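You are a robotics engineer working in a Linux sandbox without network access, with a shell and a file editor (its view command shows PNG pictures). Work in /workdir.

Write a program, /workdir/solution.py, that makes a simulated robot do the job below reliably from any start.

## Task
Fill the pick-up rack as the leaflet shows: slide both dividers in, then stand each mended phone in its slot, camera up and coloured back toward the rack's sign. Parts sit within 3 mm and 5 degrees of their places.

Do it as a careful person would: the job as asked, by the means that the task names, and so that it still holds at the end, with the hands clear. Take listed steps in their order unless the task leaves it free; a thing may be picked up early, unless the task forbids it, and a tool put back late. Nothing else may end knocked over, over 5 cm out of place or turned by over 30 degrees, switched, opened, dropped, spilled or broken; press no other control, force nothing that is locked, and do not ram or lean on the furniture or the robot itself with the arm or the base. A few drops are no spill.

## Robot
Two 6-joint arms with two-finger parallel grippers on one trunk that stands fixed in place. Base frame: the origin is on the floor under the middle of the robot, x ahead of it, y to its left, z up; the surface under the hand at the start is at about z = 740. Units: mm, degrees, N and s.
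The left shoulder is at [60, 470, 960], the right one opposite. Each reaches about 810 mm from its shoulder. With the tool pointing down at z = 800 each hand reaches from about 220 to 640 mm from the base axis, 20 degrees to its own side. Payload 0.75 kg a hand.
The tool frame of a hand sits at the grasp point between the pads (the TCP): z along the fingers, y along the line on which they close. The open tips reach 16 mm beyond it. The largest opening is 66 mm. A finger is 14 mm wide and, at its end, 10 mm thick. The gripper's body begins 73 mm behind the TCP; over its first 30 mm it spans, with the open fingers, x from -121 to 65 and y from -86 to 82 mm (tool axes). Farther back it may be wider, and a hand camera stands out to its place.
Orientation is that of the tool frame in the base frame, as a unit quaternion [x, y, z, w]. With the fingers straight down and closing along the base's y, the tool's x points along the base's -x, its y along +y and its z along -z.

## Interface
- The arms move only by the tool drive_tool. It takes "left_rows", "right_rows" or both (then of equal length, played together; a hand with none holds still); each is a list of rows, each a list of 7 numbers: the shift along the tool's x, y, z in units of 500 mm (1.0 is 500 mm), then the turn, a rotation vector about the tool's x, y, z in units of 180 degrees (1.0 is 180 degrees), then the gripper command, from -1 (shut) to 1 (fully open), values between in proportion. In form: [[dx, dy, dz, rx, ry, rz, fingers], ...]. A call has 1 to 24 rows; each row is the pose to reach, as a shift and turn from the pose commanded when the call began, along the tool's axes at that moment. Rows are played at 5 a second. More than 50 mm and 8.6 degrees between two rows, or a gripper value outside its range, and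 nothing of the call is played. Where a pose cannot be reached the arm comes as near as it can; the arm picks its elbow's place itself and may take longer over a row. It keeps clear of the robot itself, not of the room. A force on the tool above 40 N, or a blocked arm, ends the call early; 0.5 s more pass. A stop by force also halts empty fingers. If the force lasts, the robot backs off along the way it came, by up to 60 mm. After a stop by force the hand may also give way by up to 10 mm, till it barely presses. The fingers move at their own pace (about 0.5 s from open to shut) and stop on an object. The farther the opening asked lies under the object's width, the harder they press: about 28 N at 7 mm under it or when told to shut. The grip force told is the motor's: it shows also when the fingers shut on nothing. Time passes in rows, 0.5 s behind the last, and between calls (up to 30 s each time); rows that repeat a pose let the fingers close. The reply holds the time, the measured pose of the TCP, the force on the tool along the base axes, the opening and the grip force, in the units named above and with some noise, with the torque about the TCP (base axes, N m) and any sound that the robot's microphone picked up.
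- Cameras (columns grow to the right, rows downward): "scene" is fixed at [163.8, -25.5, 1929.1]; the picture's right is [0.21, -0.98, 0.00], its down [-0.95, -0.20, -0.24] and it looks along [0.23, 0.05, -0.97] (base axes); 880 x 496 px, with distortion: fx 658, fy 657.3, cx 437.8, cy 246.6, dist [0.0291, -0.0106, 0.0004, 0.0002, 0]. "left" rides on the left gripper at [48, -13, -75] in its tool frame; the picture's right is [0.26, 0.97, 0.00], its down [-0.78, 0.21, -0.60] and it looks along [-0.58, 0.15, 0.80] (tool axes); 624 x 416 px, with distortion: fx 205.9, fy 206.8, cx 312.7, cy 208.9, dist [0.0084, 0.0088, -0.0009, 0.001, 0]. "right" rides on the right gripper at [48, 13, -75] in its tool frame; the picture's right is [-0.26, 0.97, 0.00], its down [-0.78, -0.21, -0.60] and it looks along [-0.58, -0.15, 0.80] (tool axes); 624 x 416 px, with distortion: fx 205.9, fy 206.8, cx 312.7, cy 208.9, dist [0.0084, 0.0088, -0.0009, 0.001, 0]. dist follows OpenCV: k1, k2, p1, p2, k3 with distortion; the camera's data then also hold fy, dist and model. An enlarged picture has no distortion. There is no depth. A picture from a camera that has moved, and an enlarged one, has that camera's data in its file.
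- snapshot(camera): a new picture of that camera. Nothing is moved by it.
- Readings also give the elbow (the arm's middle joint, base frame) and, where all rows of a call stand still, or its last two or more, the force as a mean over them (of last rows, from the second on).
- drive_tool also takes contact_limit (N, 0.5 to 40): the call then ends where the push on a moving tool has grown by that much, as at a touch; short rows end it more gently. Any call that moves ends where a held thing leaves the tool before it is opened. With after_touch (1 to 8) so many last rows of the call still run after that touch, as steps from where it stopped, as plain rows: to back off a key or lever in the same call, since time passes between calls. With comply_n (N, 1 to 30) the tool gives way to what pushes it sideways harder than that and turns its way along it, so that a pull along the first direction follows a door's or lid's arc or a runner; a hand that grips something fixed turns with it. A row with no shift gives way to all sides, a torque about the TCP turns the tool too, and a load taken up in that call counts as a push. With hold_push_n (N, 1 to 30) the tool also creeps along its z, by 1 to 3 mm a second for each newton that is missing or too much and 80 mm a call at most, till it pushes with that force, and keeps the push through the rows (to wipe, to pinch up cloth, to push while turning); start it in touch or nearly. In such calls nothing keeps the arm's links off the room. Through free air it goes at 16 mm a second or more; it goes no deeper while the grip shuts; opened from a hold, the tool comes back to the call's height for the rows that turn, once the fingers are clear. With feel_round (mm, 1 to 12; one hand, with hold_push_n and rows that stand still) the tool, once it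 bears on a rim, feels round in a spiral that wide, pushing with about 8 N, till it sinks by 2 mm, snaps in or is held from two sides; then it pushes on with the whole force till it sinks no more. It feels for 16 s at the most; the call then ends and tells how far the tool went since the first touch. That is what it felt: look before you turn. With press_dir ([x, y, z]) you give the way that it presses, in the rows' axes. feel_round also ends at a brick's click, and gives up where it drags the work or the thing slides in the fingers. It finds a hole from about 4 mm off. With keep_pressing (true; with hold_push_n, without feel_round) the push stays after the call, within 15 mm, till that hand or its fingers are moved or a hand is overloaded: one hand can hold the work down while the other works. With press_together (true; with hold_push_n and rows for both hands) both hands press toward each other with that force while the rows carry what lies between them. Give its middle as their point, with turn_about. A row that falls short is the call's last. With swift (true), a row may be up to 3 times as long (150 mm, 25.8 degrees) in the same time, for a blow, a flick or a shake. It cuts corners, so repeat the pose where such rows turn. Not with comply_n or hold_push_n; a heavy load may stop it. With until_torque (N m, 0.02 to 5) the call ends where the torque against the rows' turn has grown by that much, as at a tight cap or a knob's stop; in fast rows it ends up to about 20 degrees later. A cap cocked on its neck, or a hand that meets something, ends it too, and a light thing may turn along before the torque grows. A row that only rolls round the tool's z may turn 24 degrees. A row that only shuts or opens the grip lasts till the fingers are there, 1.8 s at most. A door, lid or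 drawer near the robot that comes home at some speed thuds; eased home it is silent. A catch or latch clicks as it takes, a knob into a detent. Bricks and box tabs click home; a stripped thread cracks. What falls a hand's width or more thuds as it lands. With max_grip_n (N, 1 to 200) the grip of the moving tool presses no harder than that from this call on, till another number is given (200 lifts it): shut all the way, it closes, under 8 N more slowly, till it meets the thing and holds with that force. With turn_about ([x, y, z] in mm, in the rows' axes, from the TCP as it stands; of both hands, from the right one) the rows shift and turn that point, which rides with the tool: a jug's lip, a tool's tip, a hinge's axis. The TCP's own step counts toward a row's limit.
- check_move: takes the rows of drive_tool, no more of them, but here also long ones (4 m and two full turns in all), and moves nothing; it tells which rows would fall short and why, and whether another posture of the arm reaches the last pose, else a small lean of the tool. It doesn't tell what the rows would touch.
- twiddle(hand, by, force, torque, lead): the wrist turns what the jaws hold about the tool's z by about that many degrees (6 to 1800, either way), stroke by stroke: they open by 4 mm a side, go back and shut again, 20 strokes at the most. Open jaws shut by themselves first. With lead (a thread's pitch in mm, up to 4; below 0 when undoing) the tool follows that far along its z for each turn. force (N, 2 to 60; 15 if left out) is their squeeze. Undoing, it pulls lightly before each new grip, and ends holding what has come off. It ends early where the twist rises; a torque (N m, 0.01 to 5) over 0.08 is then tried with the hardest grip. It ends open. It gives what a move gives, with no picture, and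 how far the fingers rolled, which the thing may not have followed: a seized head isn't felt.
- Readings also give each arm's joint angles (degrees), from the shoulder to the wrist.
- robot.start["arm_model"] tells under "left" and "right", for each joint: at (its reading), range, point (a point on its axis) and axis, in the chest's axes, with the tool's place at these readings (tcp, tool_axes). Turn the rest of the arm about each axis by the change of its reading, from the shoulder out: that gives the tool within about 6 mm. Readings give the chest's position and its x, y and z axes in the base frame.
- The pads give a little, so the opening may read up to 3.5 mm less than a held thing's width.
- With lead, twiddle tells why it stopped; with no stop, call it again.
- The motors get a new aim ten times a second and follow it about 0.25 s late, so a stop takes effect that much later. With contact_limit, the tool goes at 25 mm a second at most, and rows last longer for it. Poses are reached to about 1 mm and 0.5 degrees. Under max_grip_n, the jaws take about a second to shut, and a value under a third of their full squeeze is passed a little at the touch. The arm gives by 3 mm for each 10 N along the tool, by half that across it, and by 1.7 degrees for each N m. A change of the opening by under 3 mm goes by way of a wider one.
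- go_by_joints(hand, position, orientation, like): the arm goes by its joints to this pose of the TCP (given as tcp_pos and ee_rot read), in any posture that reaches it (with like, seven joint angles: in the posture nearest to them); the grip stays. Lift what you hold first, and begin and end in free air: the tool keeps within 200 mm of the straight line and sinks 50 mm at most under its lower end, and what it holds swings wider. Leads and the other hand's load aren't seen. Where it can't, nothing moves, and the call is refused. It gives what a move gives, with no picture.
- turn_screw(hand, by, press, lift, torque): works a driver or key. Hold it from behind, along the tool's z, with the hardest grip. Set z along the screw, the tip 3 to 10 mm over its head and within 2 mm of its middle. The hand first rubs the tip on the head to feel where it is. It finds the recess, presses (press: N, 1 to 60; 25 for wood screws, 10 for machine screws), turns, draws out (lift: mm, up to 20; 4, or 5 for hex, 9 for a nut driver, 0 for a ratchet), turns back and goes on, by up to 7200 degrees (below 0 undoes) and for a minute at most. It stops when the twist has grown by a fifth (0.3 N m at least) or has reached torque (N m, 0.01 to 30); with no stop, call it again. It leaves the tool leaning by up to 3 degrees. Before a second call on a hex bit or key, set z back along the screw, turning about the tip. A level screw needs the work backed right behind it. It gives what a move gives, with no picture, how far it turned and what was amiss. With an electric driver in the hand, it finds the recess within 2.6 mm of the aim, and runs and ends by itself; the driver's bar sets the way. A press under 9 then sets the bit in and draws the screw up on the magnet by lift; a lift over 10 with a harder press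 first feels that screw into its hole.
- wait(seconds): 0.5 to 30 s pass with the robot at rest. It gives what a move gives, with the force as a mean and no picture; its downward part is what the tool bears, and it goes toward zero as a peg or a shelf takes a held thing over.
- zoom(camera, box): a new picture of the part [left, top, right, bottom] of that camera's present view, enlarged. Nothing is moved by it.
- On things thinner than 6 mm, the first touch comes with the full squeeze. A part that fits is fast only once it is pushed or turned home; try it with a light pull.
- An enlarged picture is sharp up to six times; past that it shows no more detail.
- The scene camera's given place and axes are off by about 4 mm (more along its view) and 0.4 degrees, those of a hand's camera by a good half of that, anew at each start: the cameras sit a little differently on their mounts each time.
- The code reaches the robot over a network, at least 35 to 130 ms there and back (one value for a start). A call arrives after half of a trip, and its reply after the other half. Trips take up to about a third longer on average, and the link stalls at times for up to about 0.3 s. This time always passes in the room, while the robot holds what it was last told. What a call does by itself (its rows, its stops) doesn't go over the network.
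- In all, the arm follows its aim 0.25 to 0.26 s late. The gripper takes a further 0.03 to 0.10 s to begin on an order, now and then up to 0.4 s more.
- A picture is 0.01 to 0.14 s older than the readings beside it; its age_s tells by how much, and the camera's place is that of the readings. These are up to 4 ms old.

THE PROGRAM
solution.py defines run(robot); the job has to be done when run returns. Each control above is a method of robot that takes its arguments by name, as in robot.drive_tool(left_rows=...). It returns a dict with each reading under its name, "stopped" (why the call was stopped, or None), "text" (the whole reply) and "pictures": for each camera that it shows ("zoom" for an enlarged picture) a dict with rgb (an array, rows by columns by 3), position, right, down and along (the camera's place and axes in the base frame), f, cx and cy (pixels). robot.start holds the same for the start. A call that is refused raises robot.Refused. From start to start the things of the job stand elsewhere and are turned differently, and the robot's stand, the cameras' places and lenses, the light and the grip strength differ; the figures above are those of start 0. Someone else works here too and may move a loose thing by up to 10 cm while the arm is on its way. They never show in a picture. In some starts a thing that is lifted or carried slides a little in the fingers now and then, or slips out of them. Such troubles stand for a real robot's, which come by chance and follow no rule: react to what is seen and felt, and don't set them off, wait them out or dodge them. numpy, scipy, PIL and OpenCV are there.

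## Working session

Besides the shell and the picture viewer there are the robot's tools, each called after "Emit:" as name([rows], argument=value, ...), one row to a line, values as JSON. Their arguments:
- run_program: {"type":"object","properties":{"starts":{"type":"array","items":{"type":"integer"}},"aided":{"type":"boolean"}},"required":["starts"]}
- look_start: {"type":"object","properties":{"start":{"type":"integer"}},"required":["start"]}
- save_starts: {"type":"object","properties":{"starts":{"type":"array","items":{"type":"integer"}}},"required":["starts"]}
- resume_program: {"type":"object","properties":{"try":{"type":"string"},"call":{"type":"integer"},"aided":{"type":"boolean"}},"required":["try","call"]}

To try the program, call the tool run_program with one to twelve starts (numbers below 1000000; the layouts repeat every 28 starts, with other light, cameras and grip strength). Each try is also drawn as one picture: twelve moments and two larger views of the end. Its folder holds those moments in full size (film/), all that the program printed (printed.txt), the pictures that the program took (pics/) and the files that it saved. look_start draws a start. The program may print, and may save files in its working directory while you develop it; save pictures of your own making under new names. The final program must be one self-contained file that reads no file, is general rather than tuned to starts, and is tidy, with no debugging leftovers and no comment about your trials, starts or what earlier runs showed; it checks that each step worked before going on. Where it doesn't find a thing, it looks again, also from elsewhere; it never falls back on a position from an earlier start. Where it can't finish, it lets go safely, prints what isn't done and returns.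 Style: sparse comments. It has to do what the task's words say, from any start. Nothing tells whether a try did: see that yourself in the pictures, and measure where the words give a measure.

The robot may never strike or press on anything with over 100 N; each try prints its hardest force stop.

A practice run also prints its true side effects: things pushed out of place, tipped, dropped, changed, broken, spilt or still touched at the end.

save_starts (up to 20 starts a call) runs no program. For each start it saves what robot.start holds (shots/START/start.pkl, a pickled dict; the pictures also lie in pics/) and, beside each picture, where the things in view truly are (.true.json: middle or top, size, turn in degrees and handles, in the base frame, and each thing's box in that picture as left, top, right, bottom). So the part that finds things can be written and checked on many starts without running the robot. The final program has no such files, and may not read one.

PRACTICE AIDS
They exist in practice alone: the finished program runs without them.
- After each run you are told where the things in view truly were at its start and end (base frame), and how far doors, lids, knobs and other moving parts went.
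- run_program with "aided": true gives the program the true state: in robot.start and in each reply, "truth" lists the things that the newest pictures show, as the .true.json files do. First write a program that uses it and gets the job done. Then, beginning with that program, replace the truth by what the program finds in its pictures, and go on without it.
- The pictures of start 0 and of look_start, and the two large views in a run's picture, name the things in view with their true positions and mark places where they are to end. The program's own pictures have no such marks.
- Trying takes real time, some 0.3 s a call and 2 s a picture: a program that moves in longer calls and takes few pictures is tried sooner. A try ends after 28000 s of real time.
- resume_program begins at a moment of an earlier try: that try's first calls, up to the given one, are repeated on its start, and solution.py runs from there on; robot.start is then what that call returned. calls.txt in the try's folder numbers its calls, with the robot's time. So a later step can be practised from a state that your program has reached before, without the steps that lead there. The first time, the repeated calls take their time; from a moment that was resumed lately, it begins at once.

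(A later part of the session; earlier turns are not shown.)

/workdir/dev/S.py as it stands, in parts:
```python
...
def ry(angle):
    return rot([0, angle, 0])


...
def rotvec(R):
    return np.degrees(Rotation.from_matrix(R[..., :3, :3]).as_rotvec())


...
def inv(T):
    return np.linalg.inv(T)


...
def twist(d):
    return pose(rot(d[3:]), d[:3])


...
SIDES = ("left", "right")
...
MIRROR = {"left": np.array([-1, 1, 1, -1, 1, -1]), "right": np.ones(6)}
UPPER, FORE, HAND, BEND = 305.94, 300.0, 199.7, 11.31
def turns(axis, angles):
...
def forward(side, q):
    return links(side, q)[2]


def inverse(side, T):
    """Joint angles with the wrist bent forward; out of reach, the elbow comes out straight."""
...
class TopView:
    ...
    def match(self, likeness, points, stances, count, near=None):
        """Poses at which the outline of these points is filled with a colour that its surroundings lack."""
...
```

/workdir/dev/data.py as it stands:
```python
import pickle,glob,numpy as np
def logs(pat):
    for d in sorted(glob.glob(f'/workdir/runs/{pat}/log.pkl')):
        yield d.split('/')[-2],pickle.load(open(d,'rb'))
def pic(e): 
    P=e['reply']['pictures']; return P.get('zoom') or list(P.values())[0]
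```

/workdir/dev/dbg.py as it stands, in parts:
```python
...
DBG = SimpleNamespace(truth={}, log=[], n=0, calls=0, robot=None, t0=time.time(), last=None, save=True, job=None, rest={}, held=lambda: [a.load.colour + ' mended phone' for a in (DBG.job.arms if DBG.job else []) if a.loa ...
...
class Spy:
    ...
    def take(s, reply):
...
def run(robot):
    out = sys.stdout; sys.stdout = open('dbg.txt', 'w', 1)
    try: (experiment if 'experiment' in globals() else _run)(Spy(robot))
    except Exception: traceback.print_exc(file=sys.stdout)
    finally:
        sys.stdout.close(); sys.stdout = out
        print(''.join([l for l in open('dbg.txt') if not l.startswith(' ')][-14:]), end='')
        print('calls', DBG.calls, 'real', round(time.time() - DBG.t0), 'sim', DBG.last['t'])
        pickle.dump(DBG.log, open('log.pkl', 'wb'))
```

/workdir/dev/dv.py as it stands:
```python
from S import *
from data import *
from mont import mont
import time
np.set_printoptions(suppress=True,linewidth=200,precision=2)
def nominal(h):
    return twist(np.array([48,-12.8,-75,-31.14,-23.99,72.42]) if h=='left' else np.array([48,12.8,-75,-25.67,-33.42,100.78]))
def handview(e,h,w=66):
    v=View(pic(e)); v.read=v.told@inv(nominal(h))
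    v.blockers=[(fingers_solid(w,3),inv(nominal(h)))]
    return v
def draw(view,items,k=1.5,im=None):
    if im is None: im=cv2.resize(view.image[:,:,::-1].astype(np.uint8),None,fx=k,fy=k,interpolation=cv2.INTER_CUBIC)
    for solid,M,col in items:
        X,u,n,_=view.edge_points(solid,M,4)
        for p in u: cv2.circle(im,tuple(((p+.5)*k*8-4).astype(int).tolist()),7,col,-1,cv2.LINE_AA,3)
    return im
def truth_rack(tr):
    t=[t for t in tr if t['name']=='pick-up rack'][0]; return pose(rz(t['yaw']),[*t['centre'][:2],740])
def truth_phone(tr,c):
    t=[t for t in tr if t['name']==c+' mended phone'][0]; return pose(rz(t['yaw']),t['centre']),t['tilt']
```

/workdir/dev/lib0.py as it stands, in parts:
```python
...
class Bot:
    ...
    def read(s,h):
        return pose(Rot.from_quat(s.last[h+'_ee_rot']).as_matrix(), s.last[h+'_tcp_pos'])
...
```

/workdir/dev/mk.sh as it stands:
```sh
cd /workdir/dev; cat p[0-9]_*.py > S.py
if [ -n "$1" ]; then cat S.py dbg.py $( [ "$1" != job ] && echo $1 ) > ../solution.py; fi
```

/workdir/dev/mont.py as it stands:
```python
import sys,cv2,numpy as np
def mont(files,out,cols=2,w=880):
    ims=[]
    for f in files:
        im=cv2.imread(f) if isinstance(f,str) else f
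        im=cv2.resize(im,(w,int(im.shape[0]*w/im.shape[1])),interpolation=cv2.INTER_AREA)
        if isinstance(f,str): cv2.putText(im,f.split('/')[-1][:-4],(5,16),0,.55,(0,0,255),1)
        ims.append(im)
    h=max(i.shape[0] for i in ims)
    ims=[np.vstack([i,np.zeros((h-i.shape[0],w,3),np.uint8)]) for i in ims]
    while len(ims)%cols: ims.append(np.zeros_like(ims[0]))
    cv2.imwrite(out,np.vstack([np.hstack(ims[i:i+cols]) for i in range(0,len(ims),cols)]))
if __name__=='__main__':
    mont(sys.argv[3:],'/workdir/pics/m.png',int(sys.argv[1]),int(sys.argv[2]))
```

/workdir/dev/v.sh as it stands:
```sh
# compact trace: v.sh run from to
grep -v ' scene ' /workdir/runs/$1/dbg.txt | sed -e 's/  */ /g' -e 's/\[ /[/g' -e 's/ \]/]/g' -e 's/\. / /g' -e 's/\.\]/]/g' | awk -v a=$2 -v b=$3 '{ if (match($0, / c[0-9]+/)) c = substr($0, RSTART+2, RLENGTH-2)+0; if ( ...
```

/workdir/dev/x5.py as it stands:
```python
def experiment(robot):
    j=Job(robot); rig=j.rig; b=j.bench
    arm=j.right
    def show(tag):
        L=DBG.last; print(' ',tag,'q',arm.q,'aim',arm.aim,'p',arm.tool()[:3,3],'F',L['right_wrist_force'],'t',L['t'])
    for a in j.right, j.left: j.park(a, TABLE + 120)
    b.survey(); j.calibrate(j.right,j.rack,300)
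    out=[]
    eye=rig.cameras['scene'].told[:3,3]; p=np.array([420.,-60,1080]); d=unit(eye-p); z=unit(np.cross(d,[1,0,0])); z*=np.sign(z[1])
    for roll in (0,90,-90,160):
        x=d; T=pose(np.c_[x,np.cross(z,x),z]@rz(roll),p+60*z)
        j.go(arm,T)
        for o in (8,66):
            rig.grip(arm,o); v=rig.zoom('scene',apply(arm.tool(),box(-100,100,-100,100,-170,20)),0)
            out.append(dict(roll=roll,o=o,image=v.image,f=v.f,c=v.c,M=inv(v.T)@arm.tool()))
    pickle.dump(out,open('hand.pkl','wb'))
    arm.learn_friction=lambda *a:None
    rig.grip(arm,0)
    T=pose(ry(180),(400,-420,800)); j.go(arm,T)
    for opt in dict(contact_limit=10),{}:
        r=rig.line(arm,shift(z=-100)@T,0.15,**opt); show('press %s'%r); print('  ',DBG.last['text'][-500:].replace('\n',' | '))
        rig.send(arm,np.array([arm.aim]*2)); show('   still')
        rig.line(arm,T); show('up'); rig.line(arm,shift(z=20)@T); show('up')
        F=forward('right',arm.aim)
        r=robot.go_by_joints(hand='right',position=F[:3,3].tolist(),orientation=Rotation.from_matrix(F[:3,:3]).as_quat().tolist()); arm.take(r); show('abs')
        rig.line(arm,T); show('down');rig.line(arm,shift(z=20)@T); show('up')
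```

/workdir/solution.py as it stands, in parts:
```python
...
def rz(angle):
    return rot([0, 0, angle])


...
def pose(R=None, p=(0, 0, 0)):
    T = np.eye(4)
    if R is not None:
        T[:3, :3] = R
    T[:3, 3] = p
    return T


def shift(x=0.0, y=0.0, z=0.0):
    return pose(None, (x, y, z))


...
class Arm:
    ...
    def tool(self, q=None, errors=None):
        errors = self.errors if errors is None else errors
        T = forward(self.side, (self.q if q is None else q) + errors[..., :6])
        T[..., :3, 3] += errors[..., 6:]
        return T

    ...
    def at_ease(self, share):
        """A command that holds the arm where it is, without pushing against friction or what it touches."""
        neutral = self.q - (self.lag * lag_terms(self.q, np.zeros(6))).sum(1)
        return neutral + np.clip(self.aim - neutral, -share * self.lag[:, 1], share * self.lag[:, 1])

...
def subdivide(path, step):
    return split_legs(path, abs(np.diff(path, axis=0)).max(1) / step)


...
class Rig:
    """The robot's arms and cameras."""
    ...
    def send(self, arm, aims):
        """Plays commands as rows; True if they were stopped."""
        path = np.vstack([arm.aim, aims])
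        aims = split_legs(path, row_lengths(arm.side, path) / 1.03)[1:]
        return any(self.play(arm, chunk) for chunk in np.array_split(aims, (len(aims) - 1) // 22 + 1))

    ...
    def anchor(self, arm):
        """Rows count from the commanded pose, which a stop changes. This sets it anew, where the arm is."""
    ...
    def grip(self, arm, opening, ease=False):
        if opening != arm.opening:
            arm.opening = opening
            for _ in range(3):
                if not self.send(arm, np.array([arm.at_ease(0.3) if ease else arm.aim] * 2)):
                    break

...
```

```bash
cd /workdir/dev; cat > t76.py <<'E'
from dv import *
import pickle,glob,os
from scipy.optimize import least_squares
D=[]
for run in sorted(glob.glob('/workdir/runs/018*')):
    s=int(run.split('start')[1])
    L=[e for e in pickle.load(open(run+'/log.pkl','rb')) if 'reply' in e]
    if not os.path.exists(f'/workdir/shots/{s}/start.pkl'): continue
    st=pickle.load(open(f'/workdir/shots/{s}/start.pkl','rb'))
    for h in SIDES:
        k=h+'_rows'; q0=np.delete(st[h+'_joint angles'],2)*MIRROR[h]; T=T0=forward(h,q0); rows=[]; prev=q0; way=np.zeros(6)
        for e in L:
            if k in e['args']:
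                if e['reply']['stopped']: break
                P=T@np.array([twist(np.array(r[:6])*([500]*3+[180]*3)) for r in e['args'][k]]); A=inverse(h,np.concatenate([T[None],P])); T=P[-1]
                q=np.delete(e['reply'][h+'_joint angles'],2)*MIRROR[h]
                # last direction of each command, if it went on for long enough
                w=np.zeros(6)
                for j in range(6):
                    d=A[-1,j]-A[::-1,j]; big=np.flatnonzero(abs(d)>(2.6 if j==1 else 1.2))
                    if len(big) and (np.sign(d[:big[0]+1])*np.sign(d[big[0]])>=0).all() and abs(q[j]-prev[j])>0.4: w[j]=np.sign(d[big[0]])
                rows.append((T,q,w,e['reply'][h+'_gripper_width']*(e['args'][k][-1][6]<-0.9)>5)); prev=q
        D.append((s,h,T0,q0,*map(np.array,zip(*rows))))
pickle.dump(D,open('lag76.pkl','wb'))
print([(d[0],d[1],len(d[4]),abs(d[6]).sum(0).astype(int).tolist()) for d in D[:6]])
E
python3 t76.py; cat > t77.py <<'E'
from dv import *
import pickle
from scipy.optimize import least_squares
D=pickle.load(open('lag76.pkl','rb'))
def feats(h,q):
    T=forward(h,q); base=turns(2,q[:,0]); fore=base@turns(1,q[:,1]+q[:,2]); z=T[:,:3,2]; x=T[:,:3,0]
    a5=(fore@turns(2,q[:,3]))[:,:,1]; a4=fore[:,:,2]; a2=base[:,:,1]
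    m=lambda a,v:-np.cross(a,v)[:,2]
    return dict(u=np.sin(np.radians(q[:,1]+BEND)),v=np.sin(np.radians(q[:,1]+q[:,2])),w=m(a2,z),t4=m(a4,z),t5=m(a5,z),x4=m(a4,x),x5=m(a5,x),x6=m(z,x))
names='f1 f2 f3 f4 f5 f6 g2 g3 A2 B2 C2 B3 C3 C4 C5 X6 L2 L3 L5'.split()
out=[]
for s,h,T0,q0,C,Q,way,load in D:
    if len(Q)<100: continue
    F=feats(h,Q); F0=feats(h,q0[None])
    def model(p,F,way,load):
        p=dict(zip(names,p)); t2=p['A2']*F['u']+p['B2']*F['v']+p['C2']*F['w']; t3=p['B3']*F['v']+p['C3']*F['w']
        r=-way*[p['f%d'%j] for j in range(1,7)]
        r[:,1]+=t2-way[:,1]*p['g2']*(F['u']-0.6)+load*p['L2']*(F['u']+F['v']+.67*F['w']); r[:,2]+=t3-way[:,2]*p['g3']*(F['v']-0.8)+load*p['L3']*(F['v']+.67*F['w'])
        r[:,3]+=p['C4']*F['t4']; r[:,4]+=(p['C5']+load*p['L5'])*F['t5']; r[:,5]+=p['X6']*F['x6']
        return r
    def res(x):
        return ((Q-inverse(h,T0@twist(x[:6])@inv(T0)@C)-model(x[6:],F,way,load))*(way!=0)).ravel()
    f=least_squares(res,np.zeros(6+len(names)),loss='soft_l1',f_scale=0.1); r=res(f.x).reshape(-1,6)
    sd=[1.48*np.median(abs(r[way[:,j]!=0,j])) for j in range(6)]
    out.append(f.x[6:]); cmd0=T0@twist(f.x[:6])
    print(s,h[0],'sd',np.round(sd,2),'cmd0',cmd0[:3,3].round(0),rotvec(cmd0[:3,:3]@ry(180).T).round(1),'r0',(q0-inverse(h,cmd0)).round(1),'f',f.x[6:12].round(2))
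out=np.array(out)
print(' '.join('%s %.2f±%.2f'%(n,np.median(o),1.48*np.median(abs(o-np.median(o)))) for n,o in zip(names,out.T)))
E
python3 t77.py
```

```text
[(0, 'left', 161, [66, 108, 97, 73, 117, 76]), (0, 'right', 30, [14, 20, 22, 12, 20, 14]), (1, 'left', 41, [20, 28, 23, 16, 30, 21]), (1, 'right', 435, [175, 226, 249, 147, 284, 195]), (10, 'left', 129, [72, 85, 86, 83, 89, 78]), (10, 'right', 406, [107, 167, 237, 110, 260, 117])]
0 l sd [0.18 0.2  0.29 0.19 0.27 0.27] cmd0 [317. 725. 998.] [-1.   1.3 -0. ] r0 [ 0.   0.6 -0.1 -0.  -0.1  0. ] f [0.19 1.11 0.35 0.18 0.28 0.22]
1 r sd [0.16 0.2  0.35 0.38 0.38 0.32] cmd0 [ 327. -134. 1054.] [ 0.7 -0.3  0.1] r0 [ 0.1  1.4 -0.4 -0.1  0.4  0. ] f [0.25 1.16 0.56 0.23 0.23 0.29]
10 l sd [0.09 0.13 0.21 0.23 0.23 0.22] cmd0 [ 338.  107. 1057.] [-0.4 -0.3 -0.1] r0 [-0.   1.2  0.2 -0.1  0.1  0.1] f [0.19 1.12 0.5  0.22 0.22 0.21]
10 r sd [0.11 0.22 0.48 0.23 0.55 0.32] cmd0 [ 380. -305. 1052.] [ 0.1 -0.6  0.1] r0 [-0.   0.8  0.6  0.1 -0.2 -0.1] f [0.16 1.15 0.39 0.18 0.21 0.23]
11 l sd [0.11 0.12 0.2  0.22 0.2  0.27] cmd0 [ 288.   22. 1068.] [-0.5 -0.2 -0.2] r0 [ 0.1  1.4 -0.  -0.   0.1  0. ] f [0.19 1.1  0.42 0.28 0.2  0.21]
11 r sd [0.1  0.16 0.31 0.28 0.33 0.35] cmd0 [ 414. -346. 1070.] [ 0.2 -0.4  0.1] r0 [ 0.   0.8  1.4 -0.1 -1.2  0. ] f [0.25 1.09 0.44 0.18 0.25 0.17]
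12 l sd [0.14 0.26 0.35 0.19 0.51 0.32] cmd0 [354.  31. 994.] [-0.4 -0.5 -0.1] r0 [-0.   1.2  0.9 -0.2 -0.5 -0.1] f [0.13 1.13 0.41 0.24 0.36 0.28]
12 r sd [0.11 0.12 0.19 0.15 0.19 0.28] cmd0 [ 432. -328. 1040.] [ 0.2 -0.6  0.1] r0 [-0.1  0.9  0.2  0.   0.  -0.1] f [0.18 1.27 0.41 0.16 0.25 0.21]
13 l sd [0.12 0.19 0.33 0.14 0.21 0.22] cmd0 [ 340.   98. 1034.] [-0.5 -0.5 -0. ] r0 [ 0.1  1.   0.4 -0.  -0.   0. ] f [0.19 1.22 0.45 0.15 0.19 0.12]
13 r sd [0.15 0.24 0.46 0.24 0.46 0.28] cmd0 [ 358. -218. 1048.] [ 0.2 -0.3  0.1] r0 [ 0.1  0.9  1.1  0.1 -0.8  0.1] f [0.19 1.19 0.35 0.19 0.26 0.2 ]
2 r sd [0.18 0.17 0.18 0.18 0.27 0.29] cmd0 [ 323. -267. 1105.] [ 0.4 -0.3  0. ] r0 [ 0.2  1.   0.2 -0.1 -0.1  0.1] f [0.25 1.19 0.47 0.22 0.26 0.24]
3 l sd [0.09 0.19 0.25 0.24 0.26 0.25] cmd0 [333. 118. 990.] [-0.3 -0.1 -0.1] r0 [0.1 1.  0.2 0.  0.  0. ] f [0.16 1.12 0.49 0.17 0.21 0.24]
3 r sd [0.15 0.23 0.31 0.23 0.27 0.19] cmd0 [ 265. -117. 1081.] [ 0.5 -0.3  0.1] r0 [-0.1  1.   0.3  0.1 -0.  -0.1] f [0.2  1.23 0.48 0.21 0.27 0.28]
4 l sd [0.13 0.19 0.35 0.24 0.51 0.36] cmd0 [352.  47. 993.] [-0.4 -0.3 -0.1] r0 [-0.1  1.1  0.5 -0.  -0.3 -0.1] f [0.16 1.15 0.42 0.16 0.22 0.2 ]
4 r sd [0.13 0.21 0.38 0.18 0.36 0.31] cmd0 [ 352. -281. 1071.] [ 0.1 -0.4  0.2] r0 [ 0.2  0.4  2.   0.1 -1.3  0.2] f [0.15 1.16 0.45 0.16 0.22 0.22]
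6 r sd [0.11 0.21 0.28 0.28 0.26 0.22] cmd0 [ 420. -390. 1044.] [ 0.2 -0.4  0.1] r0 [ 0.2  0.9  0.2 -0.2 -0.   0.1] f [0.17 1.08 0.39 0.26 0.3  0.17]
7 l sd [0.16 0.19 0.34 0.22 0.2  0.29] cmd0 [387. 158. 992.] [-0.4 -0.4  0. ] r0 [ 0.   1.1  0.2 -0.1  0.   0.1] f [0.21 1.18 0.39 0.22 0.19 0.22]
7 r sd [0.16 0.25 0.31 0.25 0.26 0.29] cmd0 [ 387. -158.  992.] [ 0.6 -0.3  0.2] r0 [ 0.1  1.1  0.5 -0.  -0.3  0. ] f [0.15 1.22 0.3  0.16 0.2  0.24]
8 l sd [0.07 0.13 0.19 0.19 0.23 0.21] cmd0 [349.  54. 991.] [-0.5 -0.4 -0.2] r0 [ 0.1  1.3 -0.1 -0.1  0.1  0.1] f [0.14 1.07 0.47 0.13 0.32 0.22]
8 r sd [0.1  0.19 0.39 0.38 0.4  0.37] cmd0 [ 328. -262. 1092.] [ 0.2 -0.5  0.2] r0 [-0.   0.5  1.2  0.1 -0.8  0.1] f [0.14 1.24 0.36 0.18 0.24 0.16]
f1 0.18±0.04 f2 1.15±0.06 f3 0.42±0.06 f4 0.18±0.04 f5 0.23±0.04 f6 0.22±0.03 g2 0.69±0.12 g3 0.05±0.44 A2 1.07±0.10 B2 0.94±0.06 C2 0.14±0.12 B3 0.32±0.10 C3 0.16±0.20 C4 0.41±0.12 C5 0.20±0.13 X6 -0.13±0.21 L2 0.09±0.03 L3 -0.06±0.15 L5 0.07±0.28
```

```bash
cd /workdir/dev; cat >> t77.py <<'E'
import matplotlib; matplotlib.use('Agg'); import matplotlib.pyplot as plt
E
python3 -c "import matplotlib" 2>&1 | tail -1; sed -i '$d' t77.py; cat > t78.py <<'E'
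exec(open('t77.py').read().split("out=[]")[0])
P=np.array([.18,1.15,.42,.18,.23,.22,.69,0,1.07,.94,.14,.32,.16,.3,.2,0,.09,0,0])
def model(p,F,way,load):
    p=dict(zip(names,p)); t2=p['A2']*F['u']+p['B2']*F['v']+p['C2']*F['w']; t3=p['B3']*F['v']+p['C3']*F['w']
    r=-way*[p['f%d'%j] for j in range(1,7)]
    r[:,1]+=t2-way[:,1]*p['g2']*(F['u']-0.6)+load*p['L2']*(F['u']+F['v']+.67*F['w']); r[:,2]+=t3
    r[:,3]+=p['C4']*F['t4']; r[:,4]+=(p['C5']+load*p['L5'])*F['t5']
    return r
for s,h,T0,q0,C,Q,way,load in D:
    if (s,h) not in((4,'right'),(10,'right')): continue
    F=feats(h,Q); M=model(P,F,way,load)
    def res(x,sel): return ((Q-inverse(h,T0@twist(x[:6])@inv(T0)@C)-M)*(way!=0))[sel].ravel()
    for k in range(0,len(Q)-40,60):
        sel=slice(k,k+60); f=least_squares(res,np.zeros(6),args=(sel,),loss='soft_l1',f_scale=0.1); r=res(f.x,sel).reshape(-1,6)
        print(s,k,f.x.round(1),np.round([1.48*np.median(abs(r[way[sel,j]!=0,j])) for j in range(6)],2),'q3',np.percentile(Q[sel,2],[10,90]).round())
    f=least_squares(res,np.zeros(6),args=(slice(None),),loss='soft_l1',f_scale=0.1); r=res(f.x,slice(None)).reshape(-1,6)
    for lo,hi in (20,50),(50,60),(60,70),(70,90),(90,140):
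        m=(Q[:,2]>lo)&(Q[:,2]<=hi)&(way[:,2]!=0)
        if m.sum()>3: print('   q3',lo,hi,m.sum(),'up',np.median(r[m&(way[:,2]>0),2]).round(2),'down',np.median(r[m&(way[:,2]<0),2]).round(2),'sd',(1.48*np.median(abs(r[m,2]-np.median(r[m,2])))).round(2))
E
python3 t78.py 2>&1 | grep -v Warn
```

```text
ModuleNotFoundError: No module named 'matplotlib'
10 0 [ 0.2 -0.2 -6.1 -0.5 -1.   0. ] [0.1  0.13 0.16 0.13 0.23 0.2 ] q3 [ 64. 127.]
10 60 [ 0.2  0.  -6.6 -0.5 -1.   0.1] [0.06 0.24 0.29 0.11 0.22 0.27] q3 [68. 80.]
10 120 [ 0.2  0.1 -6.8 -0.5 -1.   0. ] [0.05 0.11 0.19 0.15 0.19 0.16] q3 [65. 94.]
10 180 [ 0.5 -0.2 -7.1 -0.6 -1.1 -0. ] [0.11 0.13 0.28 0.08 0.31 0.23] q3 [ 63. 103.]
10 240 [ -0.8   0.1 -12.6  -0.4  -1.1  -0. ] [0.09 0.16 0.28 0.2  0.27 0.16] q3 [ 68. 110.]
10 300 [ -0.7  -0.5 -12.9  -0.6  -1.    0.1] [0.15 0.19 0.25 0.19 0.19 0.14] q3 [64. 98.]
10 360 [ -0.7  -1.2 -13.7  -0.7  -1.1  -0.1] [0.1  0.2  0.22 0.2  0.28 0.26] q3 [ 75. 103.]
   q3 50 60 6 up -0.4 down 0.61 sd 0.64
   q3 60 70 88 up 0.01 down -0.08 sd 0.63
   q3 70 90 52 up 0.15 down 0.24 sd 0.5
   q3 90 140 91 up 0.07 down -0.04 sd 0.37
4 0 [ 0.5 -0.6 -6.3 -0.6 -0.9  0.1] [0.1  0.26 0.26 0.19 0.32 0.23] q3 [ 62. 117.]
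4 60 [ -0.8  -1.4 -12.9  -0.5  -1.    0. ] [0.07 0.17 0.21 0.17 0.29 0.21] q3 [ 67. 131.]
4 120 [ -1.5  -0.9 -13.   -0.4  -1.1   0. ] [0.1  0.19 0.24 0.07 0.24 0.23] q3 [ 74. 105.]
4 180 [ -1.5  -0.  -14.9  -0.5  -1.1   0. ] [0.08 0.15 0.17 0.33 0.23 0.21] q3 [ 58. 109.]
4 240 [ -1.9  -0.1 -14.8  -0.5  -1.    0.1] [0.19 0.14 0.27 0.08 0.3  0.29] q3 [62. 65.]
4 300 [ -1.9   0.2 -14.1  -0.5  -0.9   0. ] [0.13 0.16 0.32 0.14 0.17 0.27] q3 [ 56. 103.]
4 360 [ -2.    0.1 -14.1  -0.4  -1.1  -0. ] [0.2  0.18 0.28 0.24 0.32 0.18] q3 [ 64. 109.]
4 420 [ -1.6  -0.1 -14.   -0.4  -0.9  -0.1] [0.08 0.16 0.3  0.08 0.14 0.2 ] q3 [71. 81.]
4 480 [ -2.5   0.1 -14.   -0.4  -1.2  -0. ] [0.15 0.11 0.09 0.13 0.31 0.19] q3 [ 76. 115.]
   q3 50 60 17 up -0.06 down -0.06 sd 0.42
   q3 60 70 54 up 0.15 down -0.03 sd 0.58
   q3 70 90 81 up -0.03 down 0.13 sd 0.54
   q3 90 140 108 up -0.06 down -0.0 sd 0.26
```

```bash
cd /workdir/dev; cat > t79.py <<'E'
exec(open('t78.py').read().split("for s,h,T0")[0])
for s,h,T0,q0,C,Q,way,load in D:
    if len(Q)<100: continue
    L=[e for e in pickle.load(open(f'/workdir/runs/018_start{s}/log.pkl','rb')) if 'reply' in e and h+'_rows' in e['args']]
    F=feats(h,Q); M=model(P,F,way,load)
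    W=T0@twist([0,0,-6.5,*([-.5,-1,0] if h=='right' else [1,-.9,0])])@inv(T0)
    # implied command from the readings, against the reckoned one
    ok=(way[:,1]!=0)&(way[:,2]!=0)
    dz=(forward(h,Q-M)[:,:3,3]-(W@C)[:,:3,3]); idx=np.flatnonzero(ok); z=dz[idx,2]
    k=5; step=np.array([np.median(z[i:i+k])-np.median(z[i-k:i]) for i in range(k,len(z)-k)])
    out=[]
    for _ in range(3):
        i=abs(step).argmax()
        if abs(step[i])<3: break
        # refine
        c=[abs(z[j:j+8].mean()-z[max(j-8,0):j].mean()) for j in range(max(i+k-3,1),i+k+4)]; j=max(i+k-3,1)+int(np.argmax(c))
        out.append('c%d-%d dz %.1f'%(L[idx[j-1]]['call'],L[idx[j]]['call'],step[i])); step[max(i-8,0):i+8]=0
    print(s,h,'first %.1f last %.1f'%(np.median(z[:8]),np.median(z[-8:])),out)
E
python3 t79.py
```

```text
0 left first -12.9 last -17.0 ['c61-153 dz -14.0', 'c689-690 dz -9.0', 'c408-409 dz -7.1']
1 right first 0.6 last -1.6 ['c679-680 dz -6.9', 'c831-847 dz -6.5', 'c906-910 dz -6.0']
10 left first 3.7 last 3.8 []
10 right first 0.4 last 6.8 ['c499-569 dz 5.6']
11 left first 3.8 last 2.8 ['c137-138 dz 3.4']
11 right first 0.5 last 6.2 ['c136-153 dz 5.2']
12 left first 6.0 last 12.5 ['c259-365 dz 5.1']
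12 right first 1.3 last 0.2 []
13 left first 2.9 last 3.9 []
13 right first 0.8 last 6.2 ['c556-557 dz -3.8', 'c609-616 dz 3.4', 'c229-249 dz 3.2']
2 right first -0.9 last -1.1 []
3 left first 2.9 last 3.2 []
3 right first -0.7 last 1.4 ['c42-76 dz 4.8', 'c332-353 dz -3.8', 'c404-452 dz 3.1']
4 left first 4.5 last 10.4 ['c554-609 dz 6.2']
4 right first -0.3 last 7.9 ['c127-130 dz 5.7', 'c595-596 dz -3.3']
6 right first 1.9 last -0.6 ['c358-394 dz -3.7']
7 left first 3.3 last 3.5 []
7 right first 2.8 last 4.0 ['c165-177 dz 3.5', 'c391-392 dz 3.3']
8 left first 5.4 last 4.6 []
8 right first -1.9 last 4.3 ['c304-437 dz 6.7']
```

```bash
cd /workdir/dev; sh v.sh 018_start4 122 133 150 | grep -v ' f[0-9]'; python3 - <<'E'
import pickle,numpy as np,re
np.set_printoptions(suppress=True,precision=1,linewidth=200)
L=[e for e in pickle.load(open('/workdir/runs/018_start4/log.pkl','rb')) if 'reply' in e and 124<e['call']<132]
for e in L:
    k=list(e['args'])[0]; R=np.array(e['args'][k]); print(e['call'],k,len(R),R[-1]*([500]*3+[180]*3+[1]),e['reply']['t'],e['reply']['right_tcp_pos'],e['reply']['right_wrist_force'],[l for l in e['reply']['text'].split('\n') if not re.match(r'(left|right|t:|chest)',l)])
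E
```

```text
 line c122 right off [-0.5 0.4 -2.8 -0.3 -0 -0] F [5 0 7.1] w 2.1 foot [0.9 1.4 20.8]
 line c123 right off [0.3 0.9 -1.8 0.1 0.5 -0] F [3.2 -0.7 5.5] w 2.1 foot [0.7 1.1 7.6]
 > seat 123 t 154.0 left divider
 line c124 right off [0 0.9 -3.2 -0.1 0.2 0.1] F [5.3 0.4 7.8] w 2.1 foot [1.1 0.3 0.7]
 grip c125 right 21.0 w 21.2 0.1
 line c126 right off [0.2 -0.5 3.4 0.3 0 -0.1] F [-2.2 0.1 -8.9] w 21.2
 > review 126 t 157.3 left divider
 go c126-127 right at [449.9 -513.3 914.6] q [-29 16 112 53 69 -56] off [0.6 -1.3 1.6 -0.3 0 -0.1] w 21.2
 CHECK left divider [0.6 -0.5 0.7] 1.0 mm 0.6 deg TRUE [1 -0.5 0] tilt 0
 > pick 128 t 161.2 orange phone
 grip c129 right 66.0 w 66.1 0.0
 go c129-130 right at [318.8 -297 830.7] q [33 8 127 1 45 -70] off [1.4 -4 -10.5 0.4 0.2 -0.1] w 66.1
 MOVED c132 orange mended phone [321.0, -305.0, 744.0] 15.0 -> [300.0, -359.0, 744.0] 15.0 tilt 0
 line c132 right off [0.7 1.7 -1.7 -0.4 0.1 0.1] F [3.7 1.7 6.3] w 66.1
 MOVED c133 orange mended phone [300.0, -359.0, 744.0] 15.0 -> [294.0, -375.0, 744.0] 15.0 tilt 0
Trying again: the orange phone is not where it was.
 > recover 133 t 170.8
 grip c133 right 66.0 w 66.1 0.1
125 right_rows 2 [ 0.   0.   0.   0.  -0.   0.  -0.4] 156.2 [496.4, -397.4, 848.5] [4.0, 1.0, 6.0] []
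126 right_rows 3 [ -2.6   4.4 -62.   -2.   -0.5   0.2  -0.4] 157.3 [496.5, -398.1, 891.3] [-2.2, 0.1, -8.9] []
127 right_rows 16 [-91.2 -89.8 -12.  -49.   11.6 -64.   -0.4] 161.2 [447.5, -514.6, 909.8] [13.2, -6.3, -4.9] []
129 right_rows 2 [ 0. -0.  0.  0.  0.  0.  1.] 165.1 [447.0, -512.9, 909.5] [-2.6, 3.5, -5.3] []
130 right_rows 17 [174.7 112.2 167.4  13.5  52.1 -95.7   1. ] 169.2 [324.7, -298.0, 840.9] [3.7, 1.8, 5.6] []
```

```bash
cd /workdir/dev; cat > t80.py <<'E'
import pickle,numpy as np,re
np.set_printoptions(suppress=True,precision=1,linewidth=200)
for s,h,a,b in (11,'right',136,153),(10,'right',499,569),(4,'left',554,609),(12,'left',259,365),(8,'right',304,437):
    L=[e for e in pickle.load(open(f'/workdir/runs/018_start{s}/log.pkl','rb')) if 'reply' in e and a<=e['call']<=b]
    print(s,h); last=None
    for p,e in zip([L[0]]+L,L):
        k=list(e['args'])[0]; R=np.array(e['args'][k]); pos=np.array(e['reply'][h+'_tcp_pos'])
        if k[0]==h[0] or abs(pos-last).max()>1.0:
            print('  ',e['call'],k[0],len(R),(R[-1]*([500]*3+[180]*3+[1])).round(1),'dt',round(e['reply']['t']-p['reply']['t']-0.2*len(R),1),pos,e['reply'][h+'_wrist_force'],e['reply'][h+'_gripper_width'])
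        last=pos
E
python3 t80.py
```

```text
11 right
   136 r 13 [  78.3 -389.9  -15.1   -4.9   43.6   36.3   -0.4] dt -2.6 [ 283.9 -699.8 1025.4] [-0.5, 0.7, -9.5] 21.2
   137 l 13 [ 104.9 -486.    68.3   -1.   -21.5   22.6    1. ] dt 0.6 [ 282.5 -701.2 1027.1] [2.0, 0.2, -6.3] 21.2
   138 l 12 [ 326.6 -263.5  -72.1   20.8  -13.6   12.9    1. ] dt 0.6 [ 282.9 -699.7 1027.6] [3.4, -1.9, -5.4] 21.2
   142 l 2 [-2.   4.9 12.3 -0.2 -0.2  0.6  1. ] dt 0.8 [ 283.5 -699.6 1029.5] [2.3, -2.6, -4.1] 21.2
   145 l 2 [14.3 11.8 33.3 -2.2  0.9  1.3  1. ] dt 0.6 [ 283.5 -700.8 1027.9] [3.8, -2.3, -3.8] 21.2
   150 l 21 [-95.4  16.7 -29.5 -15.4 -44.1 107.4  -1. ] dt 1.2 [ 283.4 -700.3 1030.6] [2.4, -2.8, -1.4] 21.2
   152 r 2 [ 0.  0.  0. -0. -0. -0. -0.] dt 2.4 [ 284.  -700.3 1031. ] [-4.7, 4.9, -9.4] 32.3
   153 r 22 [ 274.1  545.4  110.9  -97.5  -13.6 -111.9   -0. ] dt 0.7 [ 492.1 -133.7  909.8] [-16.3, -7.5, 4.2] 32.3
10 right
   499 r 14 [173.5  73.  -21.6  -0.3   1.9  91.8  -0.2] dt -2.8 [ 285.9 -701.7 1027.3] [11.9, -11.1, 2.9] 26.0
   501 l 12 [ -13.8 -433.8  139.5   -7.3  -32.5   28.1    1. ] dt 7.2 [ 284.  -700.  1026.5] [6.9, -6.0, 0.7] 26.0
   507 l 22 [  59.4  609.4 -398.   -23.8   40.6  -53.6    1. ] dt 0.6 [ 282.3 -699.3 1027.7] [4.8, -4.6, -0.2] 26.0
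   518 l 12 [  12.3 -433.2  164.9   -7.7  -30.8   30.     1. ] dt 13.6 [ 283.4 -699.8 1028.6] [2.9, -2.1, 0.5] 26.0
   535 l 12 [   4.5 -434.9  155.7   -7.3  -31.2   29.4    1. ] dt 12.5 [ 283.1 -699.6 1030.8] [1.4, -1.8, -0.9] 26.0
   552 l 12 [   4.4 -436.3  154.5   -7.4  -31.4   29.3    1. ] dt 9.3 [ 283.1 -700.  1029.7] [1.3, -0.9, -0.8] 26.0
   568 r 2 [-0. -0.  0.  0. -0. -0. -0.] dt 3.6 [ 281.8 -699.8 1035.5] [-6.4, 5.2, -9.0] 32.1
   569 r 15 [174.7 424.   -2.3 -22.4  75.5  59.8  -0. ] dt 0.7 [ 435.7 -268.8 1030.9] [1.8, -1.0, 5.9] 32.1
4 left
   554 l 19 [ 183.2  -78.5   65.7   23.5   -9.  -132.8    1. ] dt -3.8 [ 297.7  697.1 1020.5] [-8.5, -9.1, -5.1] 65.9
   555 r 16 [  -9.2  -10.3 -147.5    0.4  -25.9  -94.1   -1. ] dt 2.0 [ 298.9  697.1 1021.3] [-5.2, -5.9, -2.8] 65.9
   578 r 16 [-375.   385.6 -140.5   32.4  -33.3  -97.6    1. ] dt 0.6 [ 299.5  699.6 1021.7] [-2.2, -1.9, 1.0] 65.9
   596 r 12 [406.8 139.7 -44.3 -22.4   3.9 -24.5   1. ] dt 0.5 [ 298.2  698.7 1021. ] [-0.6, -1.7, -0.2] 65.9
   608 l 2 [ 0.  0.  0. -0.  0. -0. -0.] dt 2.2 [ 299.7  698.6 1022.2] [-5.5, -6.1, -8.0] 32.3
   609 l 19 [ 317.2 -559.1  131.    43.7   52.8   23.5   -0. ] dt 0.6 [486.7  81.4 931.6] [-18.6, 8.9, 2.5] 32.3
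12 left
   259 l 13 [189.9  99.2 128.5  46.3  19.3 -66.5   1. ] dt -2.6 [ 282.9  701.2 1026.4] [1.9, 1.0, -8.6] 66.2
   260 r 19 [ 125.3  137.6 -351.8   69.4   35.3   57.5   -1. ] dt 0.7 [ 283.6  700.3 1028.8] [2.8, 2.0, -6.0] 66.2
   264 r 1 [ -2.9  -3.5 -10.4  -0.2  -2.6  -0.5  -1. ] dt 0.6 [ 283.3  701.5 1028.8] [3.8, 2.5, -4.4] 66.2
   267 r 3 [ 1.6  0.8 26.8 -0.1  0.   0.4 -1. ] dt 0.6 [ 282.7  701.1 1031.2] [3.9, 2.8, -3.0] 66.2
   283 r 4 [ -4.8   7.5 -77.2  -2.6  -0.2   0.5   1. ] dt 1.1 [ 282.6  701.5 1032.5] [3.8, 2.3, 0.0] 66.2
   312 r 15 [-70.8 482.8 178.3  -6.6  -0.6  35.7   1. ] dt 4.4 [ 282.5  700.7 1034.5] [1.6, 0.9, -0.4] 66.2
   364 l 2 [ 0.  0.  0. -0.  0. -0. -0.] dt 2.1 [ 281.7  701.3 1036.4] [-4.5, -5.7, -8.8] 32.2
   365 l 15 [  20.5 -323.2   18.1   11.4  -15.2  105.1   -0. ] dt 0.8 [ 495.1  461.9 1019.7] [-14.2, -0.2, -3.3] 32.2
8 right
   304 r 16 [ 453.5   -2.  -100.2    4.     3.8  104.    -0.2] dt -3.2 [ 293.4 -707.  1028.2] [11.7, -9.9, 0.9] 26.0
   306 l 16 [  75.7 -464.8  233.6   -0.9    2.7   56.6    1. ] dt 2.5 [ 293.2 -705.2 1028.8] [8.7, -7.5, -0.1] 26.0
   328 l 16 [  79.6 -473.   219.1   -0.2    1.4   57.2    1. ] dt 5.5 [ 292.2 -705.  1031.5] [4.2, -4.3, -1.3] 26.0
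   358 l 16 [ 349.6  322.2 -220.1   -1.1    1.5  -55.9    1. ] dt 0.6 [ 293.  -703.6 1032.5] [1.2, -2.4, -0.5] 26.0
   400 l 16 [ 327.6  314.8 -229.1   -1.8    1.7  -56.5    1. ] dt 0.6 [ 291.1 -703.8 1034.7] [1.7, -0.4, -0.1] 26.0
   434 r 2 [ 0.  0.  0. -0.  0. -0. -0.] dt 2.0 [ 290.3 -703.2 1035.8] [-4.2, 5.4, -7.3] 31.7
   435 r 20 [356.7 560.2  61.5 -55.3   9.3 -44.6  -0. ] dt 0.6 [420.6 -57.8 956.1] [-6.9, -6.3, 3.1] 31.7
   437 r 3 [ 4.9 -2.9 31.7  0.7  0.   0.1 -0. ] dt 0.7 [420.6 -35.5 933.4] [-10.0, -10.5, 1.1] 31.7
```

```bash
cd /workdir/dev; cat > x6.py <<'E'


def experiment(robot):
    rig = Rig(robot); arm = rig.right
    T0 = pose(rz(-45) @ ry(180), (330, -600, 980))
    def probe(label):
        out = []
        for d in (1, -1):
            for T in shift(15 * d, -15 * d, 35 * d) @ T0, T0:
                rig.send(arm, subdivide(np.array([arm.aim, inverse('right', T)]), 3)[1:])
            out.append(arm.tool()[:3, 3] - T0[:3, 3])
        print(label, 'mean', np.mean(out, 0), 'half', (out[0] - out[1]) / 2, file=sys.__stdout__)
    def rest(s):
        r = robot.wait(seconds=s); arm.take(r); print('   rest', s, arm.tool()[:3, 3] - T0[:3, 3], r['right_wrist_force'], file=sys.__stdout__)
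    def still(o, n=2):
        arm.opening = o; rig.send(arm, np.array([arm.aim] * n)); print('   still', o, n, arm.tool()[:3, 3] - T0[:3, 3], DBG.last['right_wrist_force'], file=sys.__stdout__)
    rig.send(arm, subdivide(np.array([arm.aim, inverse('right', shift(z=60) @ T0)]), 3)[1:])
    probe('start')
    rig.anchor(arm); probe('anchored')
    still(40); probe('still at once')
    rest(30); rest(30); probe('rest only')
    rest(30); rest(30); arm.opening = 30; probe('rest, grip with move')
    rest(30); rest(30); still(30); probe('rest, still same grip')
    rig.anchor(arm); probe('anchored')
    rest(30); rest(30); still(50); probe('rest, still new grip')
    rest(30); rest(30); still(30); probe('again')
    rig.anchor(arm); probe('anchored')
    rig.send(arm, np.array([arm.at_ease(0)])); print('   ease', DBG.last['right_wrist_force'], file=sys.__stdout__); rig.grip(arm, 0, True); probe('eased shut')
    rig.send(arm, np.array([arm.at_ease(0)])); rig.grip(arm, 30); probe('eased open')
    rig.anchor(arm); probe('anchored')
    rig.send(arm, np.array([arm.at_ease(0)])); arm.opening = 50; rig.send(arm, np.array([arm.aim + [0, 0, 0, 0, 0, 0.3], arm.aim + [0, 0, 0, 0, 0, 0.01]])); probe('eased, wiggle')
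    rig.anchor(arm); probe('anchored')
    rig.send(arm, np.array([arm.at_ease(0)])); arm.opening = 30; rig.send(arm, np.array([arm.aim])); print('   w', arm.width, file=sys.__stdout__); probe('eased, one row')
E
sed -i 's/, file=sys.__stdout__//' x6.py; sed -i 's/^def experiment(robot):/def experiment(robot):\n    DBG.all = True/' x6.py; sed -i "s/        print(''.join(\[l for l in open('dbg.txt') if not l.startswith(' ')\]\[-14:\]), end='')/        print(''.join([l for l in open('dbg.txt') if not l.startswith(' ')][-14:]), end='')/" dbg.py; sh mk.sh x6.py; tail -c 300 ../solution.py
```

```text
end(arm, np.array([arm.aim + [0, 0, 0, 0, 0, 0.3], arm.aim + [0, 0, 0, 0, 0, 0.01]])); probe('eased, wiggle')
    rig.anchor(arm); probe('anchored')
    rig.send(arm, np.array([arm.at_ease(0)])); arm.opening = 30; rig.send(arm, np.array([arm.aim])); print('   w', arm.width); probe('eased, one row')
```

Emit:
run_program(starts=[0], aided=true)

```text
start 0: the program ran to its end; ended at 374 s after 61 calls; force stops 0; side effects: none; picture: runs/019_start0/film.png
truly, at the start (base frame, mm): pick-up rack middle [576.0, -218.0, 788.0], turned 83.0 degrees; rack divider middle [350.0, -47.0, 796.0], turned -76.0 degrees; rack divider middle [360.0, -85.0, 796.0], turned -76.0 degrees; white mended phone middle [344.0, 251.0, 755.0], turned -89.0 degrees; blue mended phone middle [592.0, 277.0, 755.0], turned 87.0 degrees; orange mended phone middle [341.0, 71.0, 755.0], turned -90.0 degrees; green mended phone middle [591.0, 97.0, 755.0], turned -92.0 degrees; pink mended phone middle [295.0, 369.0, 754.0], turned 180.0 degrees; black mended phone middle [679.0, 368.0, 751.0], turned -83.0 degrees; red mended phone middle [342.0, 161.0, 755.0], turned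 90.0 degrees; yellow mended phone middle [592.0, 187.0, 755.0], turned -92.0 degrees; purple mended phone middle [591.0, 7.0, 755.0], turned -88.0 degrees; mailer right front ear middle [317.0, 755.0, 741.0], turned to -0.0 degrees (shut 90.0, open 0.0); mailer right wall top middle [405.0, 708.0, 741.0], turned to 0.0 degrees (shut 90.0, open 0.0); mailer right outer wall middle [405.0, 744.0, 741.0], turned to -0.0 degrees (shut 90.0, open 0.0); mailer right inner wall middle [405.0, 673.0, 741.0], turned to 0.0 degrees (shut 90.0, open 0.0)
truly, at the end (base frame, mm): pick-up rack middle [576.0, -218.0, 788.0], turned 83.0 degrees; rack divider middle [350.0, -47.0, 796.0], turned -76.0 degrees; rack divider middle [360.0, -85.0, 796.0], turned -76.0 degrees; white mended phone middle [344.0, 251.0, 755.0], turned -89.0 degrees; blue mended phone middle [592.0, 277.0, 755.0], turned 87.0 degrees; orange mended phone middle [341.0, 71.0, 755.0], turned -90.0 degrees; green mended phone middle [591.0, 97.0, 755.0], turned -92.0 degrees; pink mended phone middle [295.0, 369.0, 754.0], turned 180.0 degrees; black mended phone middle [679.0, 368.0, 751.0], turned -83.0 degrees; red mended phone middle [342.0, 161.0, 755.0], turned 90.0 degrees; yellow mended phone middle [592.0, 187.0, 755.0], turned -92.0 degrees; purple mended phone middle [591.0, 7.0, 755.0], turned -88.0 degrees; mailer right front ear middle [317.0, 755.0, 741.0], turned to -0.0 degrees (shut 90.0, open 0.0); mailer right wall top middle [405.0, 708.0, 741.0], turned to 0.0 degrees (shut 90.0, open 0.0); mailer right outer wall middle [405.0, 744.0, 741.0], turned to -0.0 degrees (shut 90.0, open 0.0); mailer right inner wall middle [405.0, 673.0, 741.0], turned to 0.0 degrees (shut 90.0, open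 0.0)
truly, parts that move: mailer right front ear turns from 90 (shut) to 0 (open) degrees: -0 at the start, -0 to -0 on the way, -0 at the end; mailer right wall top turns from 90 (shut) to 0 (open) degrees: 0 at the start, 0 to 0 on the way, 0 at the end; mailer right outer wall turns from 90 (shut) to 0 (open) degrees: -0 at the start, -0 to -0 on the way, -0 at the end; mailer right inner wall turns from 90 (shut) to 0 (open) degrees: 0 at the start, 0 to 0 on the way, 0 at the end
start mean [-0.2  0.5 -5.4] half [ 1.3 -1.4 -0.7]
anchored mean [-1.1  0.4 -7.2] half [ 1.4 -2.4 -1. ]
still at once mean [-0.8  1.6 -5.4] half [ 0.4 -1.2 -1.1]
rest only mean [-0.7  0.4 -6.5] half [ 1.2 -2.  -0.7]
rest, grip with move mean [-0.8  1.9 -7.2] half [ 1.3 -2.  -1.4]
rest, still same grip mean [-0.3 -0.5 -2.2] half [ 1.  -2.5 -1.4]
anchored mean [ 0.1 -0.3 -2.5] half [ 1.6 -1.9 -1.7]
rest, still new grip mean [ 0.3  0.1 -3.2] half [ 2.1 -1.  -0.5]
again mean [ 0.5 -0.6 -2.5] half [ 1.8 -0.9 -0.7]
anchored mean [ 0.6  0.  -2.3] half [ 1.6 -1.  -1.5]
Traceback (most recent call last):
TypeError: _grip() takes 5 positional arguments but 6 were given
calls 61 real 136 sim 373.9
```

```bash
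cd /workdir/dev; sh mk.sh job; cat > t81.py <<'E'
exec(open('t77.py').read().split("out=[]")[0])
use=[d for d in D if (d[0],d[1][0]) in ((10,'l'),(11,'l'),(12,'r'),(13,'l'),(2,'r'),(3,'l'),(7,'l'),(8,'l'),(6,'r'),(1,'r'))]
names='f1 f2 f3 f4 f5 f6 g2 g3 g5 A2 B2 C2 B3 C3 C4 C5 L2 L3 L5'.split()
def model(p,F,way,load):
    p=dict(zip(names,p)); t2=p['A2']*F['u']+p['B2']*F['v']+p['C2']*F['w']; t3=p['B3']*F['v']+p['C3']*F['w']
    r=-way*[p['f%d'%j] for j in range(1,7)]
    r[:,1]+=t2-way[:,1]*p['g2']*(F['u']+.88*F['v']-1.4)+load*p['L2']*(F['u']+F['v']+.67*F['w']); r[:,2]+=t3-way[:,2]*p['g3']*(F['v']-0.9)+load*p['L3']*(F['v']+.67*F['w'])
    r[:,3]+=p['C4']*F['t4']; r[:,4]+=(p['C5']+load*p['L5'])*F['t5']-way[:,4]*p['g5']*abs(F['t5'])
    return r
FF=[feats(d[1],d[5]) for d in use]
def parts(x):
    return [((Q-inverse(h,T0@twist(x[len(names)+6*i:][:6])@inv(T0)@C)-model(x[:len(names)],FF[i],way,load))*(way!=0)) for i,(s,h,T0,q0,C,Q,way,load) in enumerate(use)]
f=least_squares(lambda x:np.vstack(parts(x)).ravel(),np.zeros(len(names)+6*len(use)),loss='soft_l1',f_scale=0.1)
print(dict(zip(names,f.x.round(2).tolist())))
R=np.vstack(parts(f.x)); W=np.vstack([d[6] for d in use]); print([round(1.48*np.median(abs(R[W[:,j]!=0,j])),2) for j in range(6)])
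print(f.x[len(names):].reshape(-1,6).round(1))
E
python3 t81.py
```

```text
{'f1': 0.19, 'f2': 1.15, 'f3': 0.46, 'f4': 0.2, 'f5': 0.24, 'f6': 0.22, 'g2': 0.56, 'g3': -0.04, 'g5': 0.06, 'A2': 1.12, 'B2': 0.9, 'C2': 0.18, 'B3': 0.27, 'C3': 0.02, 'C4': 0.41, 'C5': 0.27, 'L2': 0.1, 'L3': 0.14, 'L5': -0.15}
[np.float64(0.13), np.float64(0.2), np.float64(0.28), np.float64(0.23), np.float64(0.27), np.float64(0.27)]
[[  1.5  -1.8  -8.3  -1.1  -0.7   0. ]
 [  0.5   1.3 -10.6   1.1  -1.   -0.1]
 [  1.7   1.8 -12.2   1.3  -0.7   0. ]
 [  0.5   0.2  -7.5  -0.4  -1.1   0.1]
 [  0.6   0.1 -10.4   1.1  -0.9   0. ]
 [  1.1  -2.2  -6.5  -0.8  -0.7   0.1]
 [  0.3  -0.5  -9.2   1.   -0.8   0. ]
 [  0.6  -0.5  -6.5  -0.4  -0.9   0.1]
 [ -0.4   0.2  -9.6   0.8  -1.   -0.1]
 [  0.3   0.4 -11.5   1.1  -0.9  -0. ]]
```

```bash
cd /workdir/dev; cat >> t81.py <<'E'
def terms(q,way):
    lean,fore,roll,bend=np.radians([q[1]+BEND,q[1]+q[2],q[3],q[4]])
    load=np.array([0,np.sin(lean)+.85*np.sin(fore)-1.4,0,-np.sin(fore)*np.sin(bend)*np.sin(roll),np.sin(fore)*np.cos(bend)*np.cos(roll)+np.cos(fore)*np.sin(bend),0])
    return np.c_[np.ones(6),-way*(1+load*[0,.5,0,0,0,0]),load]
def old_terms(q,way):
    load = np.array([0, np.sin(np.radians(q[1] + BEND)) - 0.6, 0, 0, 0, 0])
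    return np.c_[np.ones(6), -way * (1 + 0.35 * load), load]
def evaluate(tf,lag0,noise,P0,anch,Rm=0.03):
    E=[]
    for i,(s,h,T0,q0,C,Q,way,load) in enumerate(use):
        A=inverse(h,(T0@twist(f.x[len(names)+6*i:][:6])@inv(T0) if anch else np.eye(4))@C); lag=lag0.copy(); P=np.array([np.diag(P0)]*6); prev=q0
        for a,q,w in zip(A,Q,way):
            t=tf(q,w); sur=(q-a-(t*lag).sum(1))*(w!=0)
            if w[1] and w[2]: E.append((forward(h,q)-forward(h,q-sur))[:3,3])
            for j in range(6):
                P[j]+=np.diag(noise)*(1+min(abs(q-prev).max(),30)/3)
                if w[j]:
                    g=P[j]@t[j]/(t[j]@P[j]@t[j]+Rm); lag[j]+=g*np.clip(sur[j],-1.2,1.2); P[j]-=np.outer(g,t[j]@P[j])
            prev=q
    n=np.linalg.norm(E,axis=1); return np.percentile(n,[50,75,90]).round(2)
old=np.array([[0, 0.9, 0, 0, 0.2, 0], [0.15, 1.15, 0.5, 0.25, 0.3, 0.3], [0, 1.4, 0, 0, 0, 0]]).T
new=np.array([[0,1.55,.27,0,0,0],[.19,1.15,.46,.2,.24,.22],[0,1.1,0,.35,.27,0]]).T
print('old',evaluate(old_terms,old,[.01,.002,.001],[1,.03,.3],False))
for nz in [.01,.002,.001],[.003,.0005,.0003],[.001,.0002,.0001],[.0003,.0001,.00003],[.0001,.00003,.00001],[0,0,0]:
    print(nz,evaluate(terms,new,nz,[.1,.02,.05],True),evaluate(terms,new,nz,[.1,.02,.05],True,.06))
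E
python3 t81.py | tail -7
```

```text
old [3.38 5.45 7.59]
[0.01, 0.002, 0.001] [2.02 3.15 4.3 ] [1.93 2.97 4.09]
[0.003, 0.0005, 0.0003] [1.86 2.85 3.92] [1.75 2.7  3.66]
[0.001, 0.0002, 0.0001] [1.72 2.67 3.61] [1.65 2.53 3.48]
[0.0003, 0.0001, 3e-05] [1.67 2.48 3.41] [1.58 2.39 3.27]
[0.0001, 3e-05, 1e-05] [1.58 2.36 3.25] [1.52 2.3  3.16]
[0, 0, 0] [1.58 2.48 3.57] [1.58 2.46 3.58]
```

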